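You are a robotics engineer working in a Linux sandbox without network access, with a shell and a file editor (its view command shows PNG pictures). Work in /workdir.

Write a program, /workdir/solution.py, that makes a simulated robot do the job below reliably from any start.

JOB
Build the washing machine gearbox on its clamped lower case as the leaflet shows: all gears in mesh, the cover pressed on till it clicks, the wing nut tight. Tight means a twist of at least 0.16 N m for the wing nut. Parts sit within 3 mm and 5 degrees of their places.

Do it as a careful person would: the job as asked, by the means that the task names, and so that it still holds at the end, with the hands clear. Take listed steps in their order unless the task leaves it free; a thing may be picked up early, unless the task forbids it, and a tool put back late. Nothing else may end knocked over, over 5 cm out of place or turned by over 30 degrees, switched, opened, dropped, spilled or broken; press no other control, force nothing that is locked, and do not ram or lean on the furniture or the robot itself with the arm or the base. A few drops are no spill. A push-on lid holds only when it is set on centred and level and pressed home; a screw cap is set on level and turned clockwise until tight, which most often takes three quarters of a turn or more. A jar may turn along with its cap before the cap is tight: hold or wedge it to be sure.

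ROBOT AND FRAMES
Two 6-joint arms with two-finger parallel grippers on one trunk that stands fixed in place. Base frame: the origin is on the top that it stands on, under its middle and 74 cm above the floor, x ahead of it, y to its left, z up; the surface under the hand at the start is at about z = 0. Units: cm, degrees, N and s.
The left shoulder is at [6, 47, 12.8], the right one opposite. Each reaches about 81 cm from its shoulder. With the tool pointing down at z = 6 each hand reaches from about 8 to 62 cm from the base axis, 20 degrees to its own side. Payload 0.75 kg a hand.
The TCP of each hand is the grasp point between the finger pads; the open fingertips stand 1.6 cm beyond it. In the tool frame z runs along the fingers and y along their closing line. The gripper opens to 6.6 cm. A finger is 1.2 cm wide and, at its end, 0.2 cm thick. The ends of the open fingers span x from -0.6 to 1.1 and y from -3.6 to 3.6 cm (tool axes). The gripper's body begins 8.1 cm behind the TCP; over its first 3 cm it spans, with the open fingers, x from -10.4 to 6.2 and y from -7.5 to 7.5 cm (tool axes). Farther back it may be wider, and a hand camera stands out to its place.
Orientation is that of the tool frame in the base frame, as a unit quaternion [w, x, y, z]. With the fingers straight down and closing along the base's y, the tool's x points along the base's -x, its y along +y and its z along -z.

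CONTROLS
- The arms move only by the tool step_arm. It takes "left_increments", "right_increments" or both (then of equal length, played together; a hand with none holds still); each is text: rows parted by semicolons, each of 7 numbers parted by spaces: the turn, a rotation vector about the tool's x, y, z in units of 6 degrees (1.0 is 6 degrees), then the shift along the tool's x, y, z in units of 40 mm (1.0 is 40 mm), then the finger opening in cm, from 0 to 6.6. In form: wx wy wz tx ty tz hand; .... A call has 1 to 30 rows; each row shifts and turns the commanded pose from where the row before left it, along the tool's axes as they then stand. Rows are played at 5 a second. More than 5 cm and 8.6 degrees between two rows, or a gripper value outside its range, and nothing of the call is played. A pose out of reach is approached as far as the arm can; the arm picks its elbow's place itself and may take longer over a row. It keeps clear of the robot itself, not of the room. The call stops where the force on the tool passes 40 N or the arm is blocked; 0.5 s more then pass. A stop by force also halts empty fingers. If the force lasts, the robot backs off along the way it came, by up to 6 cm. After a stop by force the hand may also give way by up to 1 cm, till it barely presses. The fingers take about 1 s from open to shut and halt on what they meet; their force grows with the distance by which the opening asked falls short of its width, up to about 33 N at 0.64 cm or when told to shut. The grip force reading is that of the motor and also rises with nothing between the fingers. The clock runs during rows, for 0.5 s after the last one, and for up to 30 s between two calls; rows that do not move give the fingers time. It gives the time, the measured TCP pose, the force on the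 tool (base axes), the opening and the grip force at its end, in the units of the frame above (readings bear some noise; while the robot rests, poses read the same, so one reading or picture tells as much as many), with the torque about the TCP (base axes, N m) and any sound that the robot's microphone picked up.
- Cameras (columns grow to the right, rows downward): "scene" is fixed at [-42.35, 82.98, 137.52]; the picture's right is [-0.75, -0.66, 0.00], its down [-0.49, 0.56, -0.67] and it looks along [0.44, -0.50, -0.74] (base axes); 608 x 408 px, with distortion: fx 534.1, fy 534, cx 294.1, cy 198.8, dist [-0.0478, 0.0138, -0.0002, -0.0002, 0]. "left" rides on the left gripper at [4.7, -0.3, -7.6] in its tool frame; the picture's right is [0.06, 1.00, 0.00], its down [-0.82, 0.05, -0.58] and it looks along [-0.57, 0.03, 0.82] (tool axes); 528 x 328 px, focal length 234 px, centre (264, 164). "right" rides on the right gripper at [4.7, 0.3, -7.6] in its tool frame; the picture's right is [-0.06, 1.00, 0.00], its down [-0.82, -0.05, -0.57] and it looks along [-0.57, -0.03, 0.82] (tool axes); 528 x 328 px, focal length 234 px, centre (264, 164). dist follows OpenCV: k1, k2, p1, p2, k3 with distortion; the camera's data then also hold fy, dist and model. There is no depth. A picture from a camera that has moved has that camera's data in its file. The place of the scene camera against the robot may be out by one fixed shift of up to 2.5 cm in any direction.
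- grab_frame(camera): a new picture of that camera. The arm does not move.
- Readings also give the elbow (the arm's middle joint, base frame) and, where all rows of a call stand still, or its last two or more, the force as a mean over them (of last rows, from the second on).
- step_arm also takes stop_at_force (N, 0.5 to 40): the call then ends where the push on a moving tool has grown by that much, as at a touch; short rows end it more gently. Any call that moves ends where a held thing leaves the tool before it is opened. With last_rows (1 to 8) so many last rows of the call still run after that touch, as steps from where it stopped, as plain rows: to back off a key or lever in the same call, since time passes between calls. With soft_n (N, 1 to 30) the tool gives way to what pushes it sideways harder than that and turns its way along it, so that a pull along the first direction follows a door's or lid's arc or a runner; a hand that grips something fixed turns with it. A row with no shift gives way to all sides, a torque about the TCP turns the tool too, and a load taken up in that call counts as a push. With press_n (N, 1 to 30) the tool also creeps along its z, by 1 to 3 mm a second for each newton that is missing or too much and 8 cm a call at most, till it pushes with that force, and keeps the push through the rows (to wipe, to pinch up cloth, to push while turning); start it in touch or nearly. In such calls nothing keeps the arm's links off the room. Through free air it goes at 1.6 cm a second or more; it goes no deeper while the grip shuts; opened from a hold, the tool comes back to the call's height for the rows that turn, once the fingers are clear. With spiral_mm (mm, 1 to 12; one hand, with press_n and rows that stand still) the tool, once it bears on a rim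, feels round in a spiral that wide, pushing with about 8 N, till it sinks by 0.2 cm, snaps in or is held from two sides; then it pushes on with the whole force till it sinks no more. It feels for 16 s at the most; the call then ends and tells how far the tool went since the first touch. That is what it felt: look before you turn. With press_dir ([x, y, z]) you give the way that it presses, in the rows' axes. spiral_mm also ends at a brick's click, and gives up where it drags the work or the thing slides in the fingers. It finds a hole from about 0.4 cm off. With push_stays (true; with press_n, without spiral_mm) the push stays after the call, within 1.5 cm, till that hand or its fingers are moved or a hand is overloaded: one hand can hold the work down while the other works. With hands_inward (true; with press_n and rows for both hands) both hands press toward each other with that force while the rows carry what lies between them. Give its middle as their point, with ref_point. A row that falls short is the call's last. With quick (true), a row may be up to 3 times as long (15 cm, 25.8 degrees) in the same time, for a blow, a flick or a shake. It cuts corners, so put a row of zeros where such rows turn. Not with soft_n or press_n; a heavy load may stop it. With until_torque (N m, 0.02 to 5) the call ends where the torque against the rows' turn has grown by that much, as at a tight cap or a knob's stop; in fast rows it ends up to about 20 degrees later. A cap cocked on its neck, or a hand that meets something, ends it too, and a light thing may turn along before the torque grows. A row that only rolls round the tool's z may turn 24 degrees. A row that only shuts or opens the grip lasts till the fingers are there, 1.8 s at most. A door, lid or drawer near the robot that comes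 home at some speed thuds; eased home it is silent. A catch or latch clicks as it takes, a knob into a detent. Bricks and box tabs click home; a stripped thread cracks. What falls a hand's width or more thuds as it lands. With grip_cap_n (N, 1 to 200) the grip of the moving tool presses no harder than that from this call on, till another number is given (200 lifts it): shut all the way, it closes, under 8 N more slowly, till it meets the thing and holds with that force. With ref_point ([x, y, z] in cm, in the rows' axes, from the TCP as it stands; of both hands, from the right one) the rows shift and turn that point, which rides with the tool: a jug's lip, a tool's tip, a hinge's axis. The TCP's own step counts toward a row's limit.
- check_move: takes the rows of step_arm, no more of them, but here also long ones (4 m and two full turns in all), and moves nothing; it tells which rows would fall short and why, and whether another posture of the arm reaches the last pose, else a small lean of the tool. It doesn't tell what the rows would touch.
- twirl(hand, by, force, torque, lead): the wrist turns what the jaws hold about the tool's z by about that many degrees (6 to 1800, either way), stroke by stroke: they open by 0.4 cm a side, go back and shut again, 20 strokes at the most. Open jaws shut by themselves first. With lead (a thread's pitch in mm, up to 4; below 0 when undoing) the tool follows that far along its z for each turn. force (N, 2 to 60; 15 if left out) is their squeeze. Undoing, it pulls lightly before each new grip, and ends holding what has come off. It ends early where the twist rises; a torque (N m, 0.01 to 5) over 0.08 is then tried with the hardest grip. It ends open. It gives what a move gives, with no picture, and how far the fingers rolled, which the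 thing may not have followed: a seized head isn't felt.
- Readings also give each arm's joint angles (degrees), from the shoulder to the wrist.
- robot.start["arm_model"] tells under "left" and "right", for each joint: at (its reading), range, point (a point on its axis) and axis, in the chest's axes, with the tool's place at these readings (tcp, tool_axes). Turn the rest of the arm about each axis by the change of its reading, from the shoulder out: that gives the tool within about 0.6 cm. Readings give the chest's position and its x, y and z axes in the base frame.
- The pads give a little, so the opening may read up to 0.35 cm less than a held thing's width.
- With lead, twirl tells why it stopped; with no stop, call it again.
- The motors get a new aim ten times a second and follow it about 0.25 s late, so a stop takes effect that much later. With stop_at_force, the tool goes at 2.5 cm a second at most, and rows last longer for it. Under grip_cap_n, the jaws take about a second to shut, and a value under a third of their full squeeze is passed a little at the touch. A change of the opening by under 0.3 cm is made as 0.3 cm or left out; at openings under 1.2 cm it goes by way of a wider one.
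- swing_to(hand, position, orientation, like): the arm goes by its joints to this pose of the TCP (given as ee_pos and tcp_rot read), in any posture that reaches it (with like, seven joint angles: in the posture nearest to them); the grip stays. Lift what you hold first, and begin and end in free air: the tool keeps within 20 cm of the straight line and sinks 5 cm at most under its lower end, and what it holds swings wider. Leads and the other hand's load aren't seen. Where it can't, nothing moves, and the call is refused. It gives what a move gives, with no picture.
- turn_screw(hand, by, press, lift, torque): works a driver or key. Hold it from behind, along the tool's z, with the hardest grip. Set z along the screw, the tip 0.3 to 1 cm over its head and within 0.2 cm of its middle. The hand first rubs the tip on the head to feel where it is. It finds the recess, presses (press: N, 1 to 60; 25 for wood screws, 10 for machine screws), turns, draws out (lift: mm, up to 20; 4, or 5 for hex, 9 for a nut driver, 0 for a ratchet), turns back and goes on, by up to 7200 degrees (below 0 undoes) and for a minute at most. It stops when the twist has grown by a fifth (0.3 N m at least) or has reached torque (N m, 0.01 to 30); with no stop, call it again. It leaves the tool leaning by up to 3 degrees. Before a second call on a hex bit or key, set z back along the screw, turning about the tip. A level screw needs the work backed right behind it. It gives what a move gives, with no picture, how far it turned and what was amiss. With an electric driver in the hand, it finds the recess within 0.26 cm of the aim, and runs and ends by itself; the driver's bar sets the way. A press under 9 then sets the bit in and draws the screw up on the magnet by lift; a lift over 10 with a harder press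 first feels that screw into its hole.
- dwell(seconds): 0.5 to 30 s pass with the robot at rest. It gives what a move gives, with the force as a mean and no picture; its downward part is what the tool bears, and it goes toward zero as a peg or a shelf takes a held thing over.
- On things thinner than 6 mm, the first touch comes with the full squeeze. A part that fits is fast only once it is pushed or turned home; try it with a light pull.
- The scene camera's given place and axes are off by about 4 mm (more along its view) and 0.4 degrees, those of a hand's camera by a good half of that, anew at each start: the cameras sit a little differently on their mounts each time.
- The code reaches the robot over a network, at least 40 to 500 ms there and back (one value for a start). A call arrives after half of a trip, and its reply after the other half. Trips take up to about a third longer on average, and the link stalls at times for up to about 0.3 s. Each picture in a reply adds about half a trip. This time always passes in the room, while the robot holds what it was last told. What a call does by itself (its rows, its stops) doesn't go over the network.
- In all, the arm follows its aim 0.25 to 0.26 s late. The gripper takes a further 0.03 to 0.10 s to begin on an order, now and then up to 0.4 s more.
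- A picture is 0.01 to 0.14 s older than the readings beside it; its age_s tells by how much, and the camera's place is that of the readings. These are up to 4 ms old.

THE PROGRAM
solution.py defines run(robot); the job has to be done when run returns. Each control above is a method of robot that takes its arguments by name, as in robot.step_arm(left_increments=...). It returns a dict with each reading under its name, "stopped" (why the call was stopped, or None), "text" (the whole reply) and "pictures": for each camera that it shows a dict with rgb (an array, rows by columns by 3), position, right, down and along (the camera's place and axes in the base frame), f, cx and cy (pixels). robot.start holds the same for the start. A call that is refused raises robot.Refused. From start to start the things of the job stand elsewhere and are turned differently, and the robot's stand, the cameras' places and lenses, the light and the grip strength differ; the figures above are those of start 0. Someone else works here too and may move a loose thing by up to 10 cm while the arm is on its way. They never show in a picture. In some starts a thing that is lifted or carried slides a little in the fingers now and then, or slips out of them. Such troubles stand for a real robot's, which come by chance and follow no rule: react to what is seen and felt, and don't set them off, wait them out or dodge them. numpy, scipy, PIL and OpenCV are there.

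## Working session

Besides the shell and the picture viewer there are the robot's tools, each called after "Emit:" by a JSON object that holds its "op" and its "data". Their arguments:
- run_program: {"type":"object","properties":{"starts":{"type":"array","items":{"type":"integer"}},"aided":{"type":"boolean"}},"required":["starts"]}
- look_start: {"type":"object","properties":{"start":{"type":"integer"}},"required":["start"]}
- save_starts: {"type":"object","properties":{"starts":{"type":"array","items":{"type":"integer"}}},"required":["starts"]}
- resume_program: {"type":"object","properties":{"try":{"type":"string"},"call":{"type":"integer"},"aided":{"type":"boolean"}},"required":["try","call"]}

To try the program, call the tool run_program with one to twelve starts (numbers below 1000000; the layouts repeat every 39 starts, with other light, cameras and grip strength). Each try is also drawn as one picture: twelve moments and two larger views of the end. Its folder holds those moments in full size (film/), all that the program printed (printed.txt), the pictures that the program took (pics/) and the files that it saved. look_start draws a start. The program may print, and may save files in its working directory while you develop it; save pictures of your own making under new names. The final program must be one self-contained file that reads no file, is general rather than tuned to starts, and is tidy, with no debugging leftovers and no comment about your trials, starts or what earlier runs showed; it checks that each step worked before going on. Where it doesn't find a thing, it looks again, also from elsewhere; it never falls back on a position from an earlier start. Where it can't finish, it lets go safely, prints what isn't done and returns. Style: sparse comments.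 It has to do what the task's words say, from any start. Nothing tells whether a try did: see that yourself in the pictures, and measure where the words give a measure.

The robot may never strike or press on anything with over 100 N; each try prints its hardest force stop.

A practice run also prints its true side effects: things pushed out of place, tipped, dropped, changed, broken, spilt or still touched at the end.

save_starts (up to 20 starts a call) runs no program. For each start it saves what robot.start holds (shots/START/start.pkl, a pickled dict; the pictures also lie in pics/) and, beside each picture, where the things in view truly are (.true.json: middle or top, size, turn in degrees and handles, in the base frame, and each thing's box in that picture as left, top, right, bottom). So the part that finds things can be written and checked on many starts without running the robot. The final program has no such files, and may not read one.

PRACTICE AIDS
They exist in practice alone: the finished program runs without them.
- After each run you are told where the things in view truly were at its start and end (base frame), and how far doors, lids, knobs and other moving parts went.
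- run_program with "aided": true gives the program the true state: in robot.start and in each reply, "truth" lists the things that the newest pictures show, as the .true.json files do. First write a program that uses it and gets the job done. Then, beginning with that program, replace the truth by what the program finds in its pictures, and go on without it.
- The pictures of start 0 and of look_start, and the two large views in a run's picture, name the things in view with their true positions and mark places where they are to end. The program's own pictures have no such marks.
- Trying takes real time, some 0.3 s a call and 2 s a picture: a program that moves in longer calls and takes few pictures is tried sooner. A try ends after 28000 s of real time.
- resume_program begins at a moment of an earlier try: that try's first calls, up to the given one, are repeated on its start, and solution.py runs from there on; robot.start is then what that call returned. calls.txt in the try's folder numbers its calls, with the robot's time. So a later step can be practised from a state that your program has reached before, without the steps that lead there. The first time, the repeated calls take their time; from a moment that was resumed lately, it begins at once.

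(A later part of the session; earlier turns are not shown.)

```bash
cd /workdir && ls -la . src dev tmp runs | head -120 && wc -l src/* && cat src/a_geom.py src/b_shape.py
```

```text
.:
total 48
drwxr-xr-x  9 agent agent  4096 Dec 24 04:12 .
drwxr-xr-x 22 root  root   4096 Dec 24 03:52 ..
drwxr-xr-x  2 agent agent  4096 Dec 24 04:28 dev
drwxr-xr-x  2 agent agent  4096 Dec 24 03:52 pics
drwxr-xr-x 24 agent agent  4096 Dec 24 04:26 runs
drwxr-xr-x 22 agent agent  4096 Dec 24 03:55 shots
-rw-r--r--  1 agent agent 12236 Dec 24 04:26 solution.py
drwxr-xr-x  2 agent agent  4096 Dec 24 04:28 src
drwxr-xr-x  3 agent agent  4096 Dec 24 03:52 start0
drwxr-xr-x  2 agent agent  4096 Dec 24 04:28 tmp

dev:
total 76
drwxr-xr-x 2 agent agent 4096 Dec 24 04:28 .
drwxr-xr-x 9 agent agent 4096 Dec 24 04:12 ..
-rw-r--r-- 1 agent agent  655 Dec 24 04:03 crop.py
-rw-r--r-- 1 agent agent 1353 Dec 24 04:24 dbg.py
-rw-r--r-- 1 agent agent 1110 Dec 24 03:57 e1.py
-rw-r--r-- 1 agent agent  508 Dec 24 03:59 e2.py
-rw-r--r-- 1 agent agent 1432 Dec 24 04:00 e3.py
-rw-r--r-- 1 agent agent  918 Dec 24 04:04 e4.py
-rw-r--r-- 1 agent agent 1765 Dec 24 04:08 e5.py
-rw-r--r-- 1 agent agent 1008 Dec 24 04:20 e6.py
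-rw-r--r-- 1 agent agent  382 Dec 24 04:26 e7.py
-rw-r--r-- 1 agent agent 6768 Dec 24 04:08 explib.py
-rw-r--r-- 1 agent agent 6746 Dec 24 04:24 geo.py
-rw-r--r-- 1 agent agent 3709 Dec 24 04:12 models.py
-rw-r--r-- 1 agent agent  706 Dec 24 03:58 mont.py
-rw-r--r-- 1 agent agent 1158 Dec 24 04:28 off.py
-rw-r--r-- 1 agent agent 1758 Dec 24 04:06 plot.py

runs:
total 96
drwxr-xr-x 24 agent agent 4096 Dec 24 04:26 .
drwxr-xr-x  9 agent agent 4096 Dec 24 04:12 ..
drwxr-xr-x  3 agent agent 4096 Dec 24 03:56 002_start6
drwxr-xr-x  4 agent agent 4096 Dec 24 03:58 003_start0
drwxr-xr-x  4 agent agent 4096 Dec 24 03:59 004_start3
drwxr-xr-x  4 agent agent 4096 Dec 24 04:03 005_start1
drwxr-xr-x  4 agent agent 4096 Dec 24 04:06 006_start0
drwxr-xr-x  4 agent agent 4096 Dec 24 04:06 006_start1
drwxr-xr-x  4 agent agent 4096 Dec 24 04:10 007_start1
drwxr-xr-x  4 agent agent 4096 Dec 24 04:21 008_start0
drwxr-xr-x  4 agent agent 4096 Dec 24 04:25 009_start0
drwxr-xr-x  4 agent agent 4096 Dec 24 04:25 009_start11
drwxr-xr-x  4 agent agent 4096 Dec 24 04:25 009_start15
drwxr-xr-x  4 agent agent 4096 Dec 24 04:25 009_start2
drwxr-xr-x  4 agent agent 4096 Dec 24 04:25 009_start3
drwxr-xr-x  4 agent agent 4096 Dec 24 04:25 009_start6
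drwxr-xr-x  4 agent agent 4096 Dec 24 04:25 009_start8
drwxr-xr-x  4 agent agent 4096 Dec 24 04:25 009_start9
drwxr-xr-x  4 agent agent 4096 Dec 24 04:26 010_start11
drwxr-xr-x  4 agent agent 4096 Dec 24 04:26 010_start15
drwxr-xr-x  4 agent agent 4096 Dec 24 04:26 010_start2
drwxr-xr-x  4 agent agent 4096 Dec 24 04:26 010_start3
drwxr-xr-x  4 agent agent 4096 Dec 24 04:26 010_start8
drwxr-xr-x  4 agent agent 4096 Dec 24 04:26 010_start9

src:
total 60
drwxr-xr-x 2 agent agent  4096 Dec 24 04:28 .
drwxr-xr-x 9 agent agent  4096 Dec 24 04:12 ..
-rw-r--r-- 1 agent agent  1785 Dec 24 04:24 a_geom.py
-rw-r--r-- 1 agent agent  5078 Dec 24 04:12 b_shape.py
-rw-r--r-- 1 agent agent  5948 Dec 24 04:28 c_parts.py
-rw-r--r-- 1 agent agent 10194 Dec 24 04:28 d_view.py
-rw-r--r-- 1 agent agent  8716 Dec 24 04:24 e_arm.py
-rw-r--r-- 1 agent agent  6397 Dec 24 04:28 f_bench.py

tmp:
total 34760
drwxr-xr-x 2 agent agent    4096 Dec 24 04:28 .
drwxr-xr-x 9 agent agent    4096 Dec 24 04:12 ..
-rw-r--r-- 1 agent agent 4225926 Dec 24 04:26 a.png
-rw-r--r-- 1 agent agent    1405 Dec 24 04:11 an.py
-rw-r--r-- 1 agent agent  998143 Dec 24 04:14 b.png
-rw-r--r-- 1 agent agent 2324420 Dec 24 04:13 c.png
-rw-r--r-- 1 agent agent  263762 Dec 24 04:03 e3_00.png
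-rw-r--r-- 1 agent agent  263562 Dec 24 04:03 e3_01.png
-rw-r--r-- 1 agent agent  267122 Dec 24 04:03 e3_02.png
-rw-r--r-- 1 agent agent  267984 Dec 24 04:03 e3_03.png
-rw-r--r-- 1 agent agent  284038 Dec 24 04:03 e3_04.png
-rw-r--r-- 1 agent agent  283864 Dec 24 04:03 e3_05.png
-rw-r--r-- 1 agent agent  285007 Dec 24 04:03 e3_06.png
-rw-r--r-- 1 agent agent  274321 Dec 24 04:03 e3_07.png
-rw-r--r-- 1 agent agent  277799 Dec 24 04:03 e3_08.png
-rw-r--r-- 1 agent agent  285659 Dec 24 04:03 e3_09.png
-rw-r--r-- 1 agent agent  278492 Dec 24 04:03 e3_10.png
-rw-r--r-- 1 agent agent  261776 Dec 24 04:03 e3_11.png
-rw-r--r-- 1 agent agent  257472 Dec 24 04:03 e3_12.png
-rw-r--r-- 1 agent agent  267613 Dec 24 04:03 e3_13.png
-rw-r--r-- 1 agent agent  246631 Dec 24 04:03 e3_14.png
-rw-r--r-- 1 agent agent  264184 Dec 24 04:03 e3_15.png
-rw-r--r-- 1 agent agent  266937 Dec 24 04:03 e3_16.png
-rw-r--r-- 1 agent agent  231890 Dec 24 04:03 e3_17.png
-rw-r--r-- 1 agent agent  230493 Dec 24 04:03 e3_18.png
-rw-r--r-- 1 agent agent  241058 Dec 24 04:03 e3_19.png
-rw-r--r-- 1 agent agent  231131 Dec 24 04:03 e3_20.png
-rw-r--r-- 1 agent agent  234115 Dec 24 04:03 e3_21.png
-rw-r--r-- 1 agent agent  246123 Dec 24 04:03 e3_22.png
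-rw-r--r-- 1 agent agent  242467 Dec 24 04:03 e3_23.png
-rw-r--r-- 1 agent agent  235242 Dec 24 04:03 e3_24.png
-rw-r--r-- 1 agent agent  258603 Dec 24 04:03 e3_25.png
-rw-r--r-- 1 agent agent  238004 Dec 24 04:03 e3_26.png
-rw-r--r-- 1 agent agent  245726 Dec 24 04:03 e3_27.png
-rw-r--r-- 1 agent agent  243545 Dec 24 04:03 e3_28.png
-rw-r--r-- 1 agent agent  243822 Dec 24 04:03 e3_29.png
-rw-r--r-- 1 agent agent  237838 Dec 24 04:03 e3_30.png
-rw-r--r-- 1 agent agent  245996 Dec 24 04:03 e3_31.png
-rw-r--r-- 1 agent agent  239679 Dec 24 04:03 e3_32.png
-rw-r--r-- 1 agent agent  255827 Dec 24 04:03 e3_33.png
-rw-r--r-- 1 agent agent  268697 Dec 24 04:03 e3_34.png
-rw-r--r-- 1 agent agent  217985 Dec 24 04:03 e3_35.png
-rw-r--r-- 1 agent agent  216312 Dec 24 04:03 e3_36.png
-rw-r--r-- 1 agent agent  210844 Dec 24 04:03 e3_37.png
-rw-r--r-- 1 agent agent  212494 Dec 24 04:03 e3_38.png
-rw-r--r-- 1 agent agent  240522 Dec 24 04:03 e3_39.png
-rw-r--r-- 1 agent agent  247928 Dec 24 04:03 e3_40.png
   94 src/a_geom.py
  108 src/b_shape.py
  159 src/c_parts.py
  188 src/d_view.py
  181 src/e_arm.py
  134 src/f_bench.py
  864 total
import itertools

import cv2
import numpy as np
from scipy.spatial import ConvexHull
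from scipy.spatial.transform import Rotation

# ---------------------------------------------------------------- poses (cm, degrees)

UP = np.array([0., 0., 1.])
DOWN = np.diag([-1., 1., -1.])
TIP = np.array([0.35, 0., 1.56])  # midway between the fingertips, in the tool frame
norm, inv = np.linalg.norm, np.linalg.inv


def rot(v):
    return cv2.Rodrigues(np.radians(np.asarray(v, float)))[0]


def unrot(R):
    return Rotation.from_matrix(R).as_rotvec(degrees=True)


def rx(a):
    return rot([a, 0, 0])


def ry(a):
    return rot([0, a, 0])


def rz(a):
    return rot([0, 0, a])


def frame(p=(0, 0, 0), R=np.eye(3)):
    T = np.eye(4)
    T[:3, :3], T[:3, 3] = R, p
    return T


def upright(p, yaw=0.0):
    return frame(p, rz(yaw))


def apply(T, P):
    return np.asarray(P, float) @ T[:3, :3].T + T[:3, 3]


def nudge(T, d):
    return T @ frame(d[3:], rot(d[:3]))


def gap(A, B):
    """The turn and shift, in A's axes, that lead from A to B."""
    D = inv(A) @ B
    return np.r_[unrot(D[:3, :3]), D[:3, 3]]


def raised(T, dz):
    return frame([0, 0, dz]) @ T


def bearing(v):
    return np.degrees(np.arctan2(v[1], v[0]))


def heading(a):
    return rz(a)[:, 0]


def yaw_of(T):
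    return bearing([T[0, 0] + T[1, 1], T[1, 0] - T[0, 1]])


def acos(x):
    return np.degrees(np.arccos(np.clip(x, -1, 1)))


def tilt_of(T):
    return acos(T[2, 2])


def wrap(a, period=360.0):
    return (a + period / 2) % period - period / 2


def unit(v):
    return v / (norm(v, axis=-1, keepdims=True) + 1e-12)


def camera_frame(picture):
    axes = np.c_[picture['right'], picture['down'], picture['along']]
    return frame(picture['position'], Rotation.from_matrix(axes).as_matrix())


# ---------------------------------------------------------------- shapes

class Shape:
    """A rigid part made of upright tubes and convex blocks, with points along its edges."""

    def __init__(self, step=0.25):
        self.step = step
        self.rows, self.tubes, self.blocks, self.sides = [], [], [], []

    def add(self, P, T, n1=0.0, n2=0.0):
        self.rows.append(np.hstack([np.broadcast_to(v, P.shape) for v in (P, T, n1, n2)]))

    def count(self, length):
        return max(1, int(round(length / self.step)))

    def circle(self, r, z, x=0.0, y=0.0):
        n = max(12, self.count(2 * np.pi * r))
        a = 2 * np.pi * (np.arange(n) + 0.5) / n
        c, s = np.cos(a), np.sin(a)
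        self.add(np.c_[x + r * c, y + r * s, z + 0 * a], np.c_[-s, c, 0 * a])

    def line(self, a, b, n1=0.0, n2=0.0):
        """With two face normals, the line counts only where it is an outline."""
        a, b = np.array(a, float), np.array(b, float)
        n = self.count(norm(b - a))
        self.add(a + np.outer((np.arange(n) + 0.5) / n, b - a), unit(b - a), n1, n2)

    def square(self, half, z):
        for k in range(4):
            self.line(rz(90 * k) @ [half, -half, z], rz(90 * k) @ [half, half, z])

    def tube(self, r, z0, z1, bore=0.0, x=0.0, y=0.0, show='top foot side bore'):
        self.tubes.append([x, y, r, bore, z0, z1])
        if 'top' in show:
            self.circle(r, z1, x, y)
        if 'foot' in show:
            self.circle(r, z0, x, y)
        if 'bore' in show and bore:
            self.circle(bore, z1, x, y)
        if 'side' in show:
            n = self.count(z1 - z0)
            self.sides += [[x, y, z0 + (z1 - z0) * (k + 0.5) / n, r] for k in range(n)]

    def block(self, corners, crease=None):
        """crease: least angle between two faces for their edge to show; None for no edges."""
        V = np.array(corners, float)
        hull = ConvexHull(V)
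        E = hull.equations
        self.blocks.append(np.unique(E.round(5), axis=0))
        if crease is None:
            return
        for i, others in enumerate(hull.neighbors):
            for j in others[others > i]:
                cos = E[i, :3] @ E[j, :3]
                a, b = V[np.intersect1d(hull.simplices[i], hull.simplices[j])]
                if cos > 0.9995 or norm(a - b) < 0.5 * self.step:
                    continue
                self.line(a, b, *(() if cos < np.cos(np.radians(crease)) else (E[i, :3], E[j, :3])))

    def done(self):
        self.rows = np.vstack(self.rows + [np.zeros((0, 12))])
        self.tubes = np.array(self.tubes).reshape(-1, 6)
        self.sides = np.array(self.sides).reshape(-1, 4)
        self.first = np.cumsum([0] + [len(b) for b in self.blocks[:-1]])
        self.planes = np.vstack(self.blocks) if self.blocks else None
        return self

    def hides(self, eye, P, margin=-0.02):
        """Which of the points P lie behind this shape, grown by margin, as seen from eye."""
        D = P - eye
        hidden = np.zeros(len(P), bool)
        if len(self.tubes):
            x, y, r, bore, z0, z1 = self.tubes.T[:, :, None]
            dz = np.where(abs(D[:, 2]) < 1e-9, 1e-9, D[:, 2])
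            ta, tb = (z0 - margin - eye[2]) / dz, (z1 + margin - eye[2]) / dz
            a = D[:, 0] ** 2 + D[:, 1] ** 2 + 1e-12
            mid = ((x - eye[0]) * D[:, 0] + (y - eye[1]) * D[:, 1]) / a
            miss = (x - eye[0]) ** 2 + (y - eye[1]) ** 2 - a * mid ** 2
            outer = np.sqrt(np.maximum((r + margin) ** 2 - miss, 0) / a)
            inner = np.sqrt(np.maximum((bore - margin) ** 2 * (bore > 0) - miss, 0) / a)
            lo = np.maximum(np.maximum(np.minimum(ta, tb), mid - outer), 0)
            hi = np.minimum(np.minimum(np.maximum(ta, tb), mid + outer), 1)
            hidden |= ((lo < hi) & ((lo < mid - inner) | (hi > mid + inner))).any(0)
        if self.planes is not None:
            slope = self.planes[:, :3] @ D.T
            slope[abs(slope) < 1e-9] = 1e-9
            t = (margin - self.planes[:, :3] @ eye - self.planes[:, 3])[:, None] / slope
            lo = np.maximum.reduceat(np.where(slope < 0, t, 0), self.first)
            hi = np.minimum.reduceat(np.where(slope > 0, t, 1), self.first)
            hidden |= (np.maximum(lo, 0) < np.minimum(hi, 1)).any(0)
        return hidden

    def edges(self, eye):
        """All edge points with their directions, and which of them show from eye."""
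        P, T, n1, n2 = np.hsplit(self.rows, 4)
        on = (n1 * (eye - P)).sum(1) * (n2 * (eye - P)).sum(1) <= 0
        if len(self.sides):
            C, r = self.sides[:, :3], self.sides[:, 3:]
            v = (eye - C) * [1, 1, 0]
            cos = np.minimum(r / (norm(v, axis=1, keepdims=True) + 1e-9), 1)
            out, across = r * cos * unit(v), r * np.sqrt(1 - cos ** 2) * np.cross(UP, unit(v))
            P = np.vstack([P, C + out + across, C + out - across])
            T = np.vstack([T, np.tile(UP, (2 * len(C), 1))])
            on = np.r_[on, cos[:, 0] < 0.6, cos[:, 0] < 0.6]
        on[on] = ~self.hides(eye, P[on])
        return P, T, on
```

```bash
cd /workdir && cat src/c_parts.py src/d_view.py
```

```text
def box(x, y, z0, z1):
    return [[a, b, z] for a in (x, -x) for b in (y, -y) for z in (z0, z1)]


def add_teeth(s, count, root, tip, root_half, tip_half):
    ridge = [[r, 0, z] for r in (root, tip) for z in (0, 1.6)]
    flanks = [[r, k * w, z] for r, w in ((root, root_half), (tip, tip_half))
              for k in (1, -1) for z in (0.4, 1.2)]
    for k in range(count):
        s.block(np.array(ridge + flanks) @ rz(360 * k / count).T, crease=100)


def case_shape(whole):
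    s = Shape()
    s.tube(5.5, 1.4, 2.8, 4.38)
    s.tube(5.5, 1.4, 2.05, show='')
    s.circle(4.38, 2.05)
    s.tube(0.295, 2.67, 3.94)
    if whole:
        s.block(box(8.39, 6.38, -0.1, 0.75), crease=120)
        for k in (1, -1):
            s.tube(0.29, 2.8, 5.33, x=6.3 * k)
            s.block(np.add(box(1.0, 0.895, 0.75, 2.8), [6.2 * k, 0, 0]))
            s.line([7.2 * k, -0.5, 2.8], [7.2 * k, 0.5, 2.8])
            for j in (1, -1):
                s.circle(0.414, 0.96, 7.7 * k, 5.7 * j)
                s.line([5.6 * k, 0.895 * j, 2.8], [6.8 * k, 0.895 * j, 2.8])
    return s.done()


def drive_shape(whole):
    s = Shape(0.12)
    s.tube(0.295, 0.62, 1.89)
    if whole:
        s.block(box(0.818, 0.818, 0, 0.62), crease=60)
    return s.done()


def carrier_shape(whole):
    s = Shape(0.2)
    s.tube(4.2, 0, 0.78, 1.2, show='top foot side')
    if whole:
        s.square(0.824, 0.78)
        for k in range(4):
            s.block(np.add(box(0.24, 1.3, 0, 0.78), [1.064, 0, 0]) @ rz(90 * k).T)
            s.tube(0.393, 0.78, 3.0, 0, *3.01 * heading(90 * k)[:2])
    return s.done()


def planet_shape(whole):
    s = Shape(0.12)
    s.tube(1.19, 0, 1.6, show='top')
    s.tube(0.885, 1.6, 2.4, 0.4, show='top side bore')
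    if whole:
        add_teeth(s, 12, 1.0, 1.69, 0.24, 0.04)
    return s.done()


def sun_shape(whole):
    s = Shape(0.12)
    s.tube(1.2, 0, 1.6, show='top')
    s.tube(0.598, 1.6, 4.55)
    s.tube(0.392, 4.55, 6.8, show='side foot')
    s.tube(0.392, 6.8, 7.8, show='side foot')
    s.tube(0.325, 7.8, 8.0, show='top')
    if whole:
        add_teeth(s, 12, 1.0, 1.71, 0.25, 0.06)
    return s.done()


def ring_shape(whole):
    s = Shape()
    s.tube(5.486, 0, 1.6, 4.774)
    if whole:
        add_teeth(s, 36, 4.82, 4.3, 0.273, 0.097)
        for x in (6.3, -6.3):
            s.tube(0.897, 0, 1.6, 0.418, x)
    return s.done()


def cover_shape(whole):
    s = Shape(0.2)
    s.tube(5.485, 0, 1.3)
    s.tube(1.397, 1.3, 2.7, 0.619)
    if whole:
        for x in (6.3, -6.3):
            s.tube(0.9, 0, 0.7, 0.417, x)
        for a, y in itertools.product(range(30, 360, 60), (0.1, -0.1)):
            s.line(rz(a) @ [2.5, y, 1.35], rz(a) @ [4.8, y, 1.35])
    return s.done()


def pulley_shape(whole):
    s = Shape(0.2)
    s.tube(4.5, 0, 1.15, 3.385, show='top foot bore')
    s.tube(4.5, 0, 0.6, show='')
    s.circle(3.385, 0.6)
    s.tube(1.49, 0.6, 2.2, 0.412)
    return s.done()


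def nut_shape(whole):
    s = Shape(0.12)
    s.tube(0.85, 0, 1.2, 0.42)
    if whole:
        wing = (0.68, 0.08), (1.3, 0.37), (2.05, 1.21), (2.05, 2.19), (1.43, 2.19), (0.68, 1.03)
        for k in (1, -1):
            s.block([[k * x, y, z] for x, z in wing for y in (0.168, -0.168)], crease=70)
    return s.done()


def finger_shape(width):
    """Both fingers in the tool frame; their outlines near the tips are the only edges."""
    s = Shape(0.1)
    blade = [[0.82, 0.04, 1.56], [-0.1, 0.04, 1.56], [0.82, 0.2, 1.56], [-0.1, 0.2, 1.56],
             [2.03, 0.56, -4.05], [1.97, 2.6, -4.05], [-2.83, 0.72, -7.15], [-2.83, 2.8, -7.15],
             [1.57, 0.8, -7.15], [1.57, 2.9, -7.15]]
    profile = (2.03, -4.05), (2.62, -4.6), (2.77, -4.95), (2.67, -5.45), (2.32, -5.9), (1.87, -6.05)
    knuckle = [[x, y - 0.09 * z, z] for x, z in profile for y in (0.24, 2.03)]
    outline = [[-1.15, 0.31, -1.845], [-0.08, 0.04, 1.53], [0.82, 0.065, 1.57],
               [0.82, 0.2, 1.57], [1.34, 1.32, -1.0]]
    for k in (1, -1):
        a, b, c = ((np.array(v) + [0, width / 2, 0]) * [1, k, 1] for v in (blade, knuckle, outline))
        s.block(a)
        s.block(b)
        for i in (0, 1, 3):
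            s.line(c[i], c[i + 1])
    return s.done()


class Kind:
    """faces: circles (radius, height) on the part's flat tops. tint: their log red/green, blue/green
    and brightness against the bench, and the spread of each. period: its symmetry in degrees."""

    def __init__(self, name, build, radius, height, period, faces, tint):
        self.name, self.radius, self.height, self.period = name, radius, height, period
        self.shape, self.round = build(True), build(False)
        self.level = faces[0][1]
        self.least = 0.35
        self.skin = np.array([r * heading(a) + z * UP for r, z in faces for a in range(15, 360, 30)])
        self.around = np.array([(radius + 0.6) * heading(a) for a in range(0, 360, 20)])
        self.tint = np.reshape(tint, (2, 3))


GREY = 0.5, 0.2, 0.3, 0.2, 0.2, 0.9
CASE = Kind('lower case', case_shape, 10.5, 5.4, 180, [(4.95, 2.8), (3.0, 2.05)], GREY)
DRIVE = Kind('square drive', drive_shape, 1.2, 1.9, 90, [(0.55, 0.62)], GREY)
CARRIER = Kind('planet carrier', carrier_shape, 4.2, 3.1, 90, [(3.8, 0.78), (1.9, 0.78)],
               (0.65, -0.5, 0.3, 0.22, 0.35, 0.9))
PLANET = Kind('planet gear', planet_shape, 1.7, 2.4, 30, [(0.65, 2.4)], (0.55, 0.05, 0.5, 0.2, 0.2, 0.5))
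SUN = Kind('sun gear shaft', sun_shape, 1.7, 8.0, 30, [(0.9, 1.6)], (0.45, 0.2, 0.0, 0.22, 0.2, 1.2))
RING = Kind('ring gear', ring_shape, 7.2, 1.6, 180, [(5.13, 1.6)], (1.25, -0.45, -0.1, 0.5, 0.6, 1.0))
COVER = Kind('cover', cover_shape, 7.2, 2.7, 180, [(5.0, 1.3), (3.0, 1.3)], GREY)
PULLEY = Kind('belt pulley', pulley_shape, 4.5, 2.2, 1, [(4.0, 1.15), (1.0, 2.2)],
              (0.5, 0.25, -0.75, 0.2, 0.2, 0.55))
NUT = Kind('wing nut', nut_shape, 2.1, 2.2, 180, [(0.64, 1.2)], (0.7, -0.9, 0.1, 0.3, 0.65, 1.0))
KINDS = CASE, RING, COVER, PULLEY, CARRIER, PLANET, NUT, SUN


# ---------------------------------------------------------------- pictures

class Fit:
    """A pose, how well the picture pins it down, and the share of the model's edges that were found."""

    def __init__(self, pose, information=None, score=0.0, length=0.0):
        self.pose, self.information, self.score, self.length = pose, information, score, length


class View:
    """One picture of a hand camera. A body is a list of shapes, each with its pose in the body."""

    def __init__(self, picture, arm):
        self.arm, self.q, self.width = arm, arm.q, arm.width
        self.f, self.centre = picture['f'], np.array([picture['cx'], picture['cy']]) - 0.5
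        self.rgb = picture['rgb'].astype(np.float32)
        self.size = np.array(self.rgb.shape[1::-1])
        self.fingers = finger_shape(self.width)
        self.screens = []
        self.place()
        smooth = cv2.GaussianBlur(20 * np.sqrt(self.rgb + 10), (0, 0), 0.6)
        self.gx, self.gy = (cv2.Scharr(smooth, -1, *d) / 32 for d in ((1, 0), (0, 1)))
        xx, xy, yy = ((a * b).sum(2) for a, b in itertools.combinations_with_replacement((self.gx, self.gy), 2))
        self.faint = max(2.0, 2.6 * np.sqrt(np.percentile(xx + yy, 40)))
        strength = (xx + yy) / (xx + yy + (1.3 * self.faint) ** 2)
        self.slants = np.stack([
            cv2.GaussianBlur(((c * c * xx + 2 * c * s * xy + s * s * yy) / (xx + yy + 1e-3)) ** 4 * strength, (0, 0), 1.0)
            for c, s, _ in (heading(a).astype(np.float32) for a in range(0, 180, 15))])
        red, green, blue = np.log(cv2.GaussianBlur(self.rgb, (0, 0), 0.8) + 3).transpose(2, 0, 1)
        self.colour = np.dstack([red - green, blue - green, green])

    def place(self):
        self.tool = self.arm.tool(self.q)
        self.camera = self.tool @ self.arm.mount()
        self.eye = self.camera[:3, 3]

    def pixels(self, P):
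        C = (P - self.eye) @ self.camera[:3, :3]
        return self.centre + self.f * C[..., :2] / np.maximum(C[..., 2:], 0.1)

    def on_level(self, uv, z):
        ray = np.concatenate([(uv - self.centre) / self.f, 1 + 0 * uv[..., :1]], -1) @ self.camera[:3, :3].T
        return self.eye + ray * (z - self.eye[2]) / np.minimum(ray[..., 2:], -0.05)

    def shows(self, P):
        uv = self.pixels(P)
        on = ((uv > 3) & (uv < self.size - 4)).all(1)
        for shape, T in [(self.fingers, self.tool)] + self.screens:
            on[on] = ~shape.hides(apply(inv(T), self.eye), apply(inv(T), P[on]), 0.15)
        return on

    def outline(self, body, T, screened=True):
        """The body's edge points that show, in its frame, each with the piece of edge it stands for."""
        eye = apply(inv(T), self.eye)
        points, pieces = [], []
        for i, (shape, at) in enumerate(body):
            P, D, on = shape.edges(apply(inv(at), eye))
            P, D = apply(at, P), shape.step * D @ at[:3, :3].T
            for other, there in body[:i] + body[i + 1:]:
                on[on] = ~other.hides(apply(inv(there), eye), apply(inv(there), P[on]))
            if screened:
                on[on] = self.shows(apply(T, P[on]))
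            points.append(P[on])
            pieces.append(D[on])
        return np.vstack(points), np.vstack(pieces)

    def project(self, P, D, T):
        uv = self.pixels(apply(T, P))
        along = self.pixels(apply(T, P + D)) - uv
        return uv, unit(along)[:, ::-1] * [-1, 1], np.minimum(norm(along, axis=1) / 4, 1)

    def crossings(self, uv, normal, sigma):
        """For each point, the way to the picture's edge across it, and how sure that is."""
        steps = np.arange(-np.ceil(6 * sigma) - 1, np.ceil(6 * sigma) + 2) / 2
        Q = (uv[:, None] + steps[:, None] * normal[:, None]).astype(np.float32)
        gx, gy = (cv2.remap(g, Q[..., 0], Q[..., 1], cv2.INTER_CUBIC) for g in (self.gx, self.gy))
        nx, ny = normal.T[:, :, None, None]
        across, along = norm(gx * nx + gy * ny, axis=2), norm(gy * nx - gx * ny, axis=2)[:, 1:-1]
        a, b, c = across[:, :-2], across[:, 1:-1], across[:, 2:]
        peak = (b > a) & (b >= c)
        at = steps[1:-1] + 0.25 * peak * (a - c) / np.minimum(a - 2 * b + c, -1e-6)
        odds = peak * b ** 4 / (b ** 4 + self.faint ** 4)
        odds = odds * np.exp(-(2 * along / (b + 1e-6)) ** 2 - 0.5 * (at / sigma) ** 2)
        total = odds.sum(1)
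        return (odds * at).sum(1) / (total + 1e-9), 1.3 * total / (total + 0.3)

    def search(self, body, poses, reach, screened=True):
        """The poses, each slid sideways by up to reach pixels to where it matches best; best first."""
        slants = np.pad(self.slants, ((0, 0), (reach, reach), (reach, reach)))
        found = []
        for T in poses:
            P, D = self.outline(body, T, screened)
            if len(P) < 10:
                continue
            uv, normal, weight = self.project(P, D, T)
            bins = np.round(bearing(normal.T) / 15).astype(int) % 12
            corner = np.clip(np.round(uv), 0, self.size - 1).astype(int)
            votes = sum(w * slants[k, v:v + 2 * reach + 1, u:u + 2 * reach + 1]
                        for k, (u, v), w in zip(bins, corner, weight)) / (weight.sum() + 2)
            row, column = np.unravel_index(votes.argmax(), votes.shape)
            middle = apply(T, P.mean(0))
            shift = self.on_level(self.pixels(middle) + [column - reach, row - reach], middle[2]) - middle
            found.append((votes.max(), frame(shift) @ T))
        return [T for _, T in sorted(found, key=lambda pair: -pair[0])]

    def fit(self, body, T, expected, covariance, sigmas=(2.2, 1.5, 1.0, 0.7, 0.6), screened=True):
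        prior = inv(covariance)
        for k, sigma in enumerate(np.repeat(sigmas, 3)):
            if k % 4 == 0:
                P, D = self.outline(body, T, screened)
                if len(P) < 10:
                    return Fit(T)
            uv, normal, weight = self.project(P, D, T)
            way, sure = self.crossings(uv, normal, sigma)
            J = np.array([((self.pixels(apply(nudge(T, 1e-3 * e), P)) - uv) * normal).sum(1)
                          for e in np.eye(6)]) / 1e-3
            weighted = J * weight * sure / sigma ** 2
            information = weighted @ J.T
            T = nudge(T, np.linalg.solve(information + prior, weighted @ way + prior @ gap(T, expected)))
        fit = Fit(T, information, weight @ sure / (weight.sum() + 1), 4 * weight.sum())
        fit.drawn = uv, sure #dbg
        return fit

    def match(self, kind, T, covariance):
        """Find a part near T, however it is turned: first its round edges, then the rest."""
        spread = np.sqrt(np.diag(covariance))
        scale = self.f / norm(T[:3, 3] - self.eye)
        reach = int(np.clip(2.5 * max(spread[3:5]) * scale + 3, 6, 36))
        step = 1.5 * self.f / (scale ** 2 * kind.radius)
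        depths = step * np.arange(-int(2 * spread[5] / step), int(2 * spread[5] / step) + 1)
        plain, whole = [(kind.round, frame())], [(kind.shape, frame())]
        turn = max(2.0, min(kind.period / 6, 110 / (scale * kind.radius)))
        fits = [Fit(T)]
        for start in self.search(plain, [raised(T, dz) for dz in depths], reach)[:1]:
            start = self.fit(plain, start, T, covariance, (2.2, 1.2)).pose
            turned = [start @ frame(R=rz(a)) for a in np.arange(-kind.period / 2, kind.period / 2, turn)]
            for start in self.search(whole, turned, 2)[:2]:
                Z = rz(yaw_of(inv(T) @ start))
                both = np.kron(np.eye(2), Z)
                fits.append(self.fit(whole, start, T @ frame(R=Z), both.T @ covariance @ both + np.diag([0, 0, 25, 0, 0, 0]),
                                     (1.5, 1.0, 0.7, 0.6)))
        return max(fits, key=lambda fit: fit.score)

    def bench_colour(self):
        """The commonest hue of the picture beside the fingers, and its brightness."""
        uv = np.mgrid[4:self.size[0] - 4:5, 4:self.size[1] - 4:5].reshape(2, -1).T
        uv = uv[self.shows(self.on_level(uv, 0))]
        colours = self.colour[uv[:, 1], uv[:, 0]]
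        near = norm(colours[::20, None, :2] - colours[:, :2], axis=2) < 0.1
        return np.median(colours[near[near.sum(1).argmax()]], axis=0)

    def likeness(self, tint):
        return np.exp(-0.5 * (((self.colour - self.arm.bench - tint[0]) / tint[1]) ** 2).sum(2) ** 2)

    def sample(self, layer, P):
        uv = np.clip(np.round(self.pixels(P)), 0, self.size - 1).astype(int)
        return layer[uv[..., 1], uv[..., 0]]

    def candidates(self, kinds):
        """Places on the bench that have a part's colour, with the bench's colour round them."""
        grid = np.mgrid[0:self.size[1]:2, 0:self.size[0]:2][::-1].transpose(1, 2, 0)
        clear = self.shows(self.on_level(grid, 0).reshape(-1, 3)).reshape(grid.shape[:2])
        clear = np.kron(clear, np.ones((2, 2), np.float32))
        bench = clear * self.likeness([[0, 0, -0.2], [0.25, 0.25, 1.2]])
        for kind in kinds:
            like = clear * self.likeness(kind.tint)
            skip = 1 if kind.radius < 3 else 2
            places = self.on_level(grid[::skip, ::skip], kind.level).reshape(-1, 3) * [1, 1, 0]
            places = places[norm(places - self.eye, axis=1) < 2 * self.eye[2]]
            score = np.ones(len(places))
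            for layer, points in ((like, kind.skin), (bench, kind.around)):
                hits, seen = self.sample(np.dstack([layer, clear]), places[:, None] + points).mean(1).T
                score = score * hits / np.maximum(seen, 0.6)
                places, score = places[score > 0.3], score[score > 0.3]
            for _ in range(6 if kind.radius < 3 else 2):
                if len(score):
                    best = places[score.argmax()]
                    self.colour_score = score.max() #dbg
                    yield kind, best
                    apart = norm(places - best, axis=1) > 1.3 * kind.radius
                    places, score = places[apart], score[apart]

    def coloured(self, kind, T):
        P = apply(T, kind.skin)
        on = self.shows(P) & ~kind.shape.hides(apply(inv(T), self.eye), kind.skin)
        return self.sample(self.likeness(kind.tint), P[on]).sum() / max(on.sum(), len(on) / 3)
```

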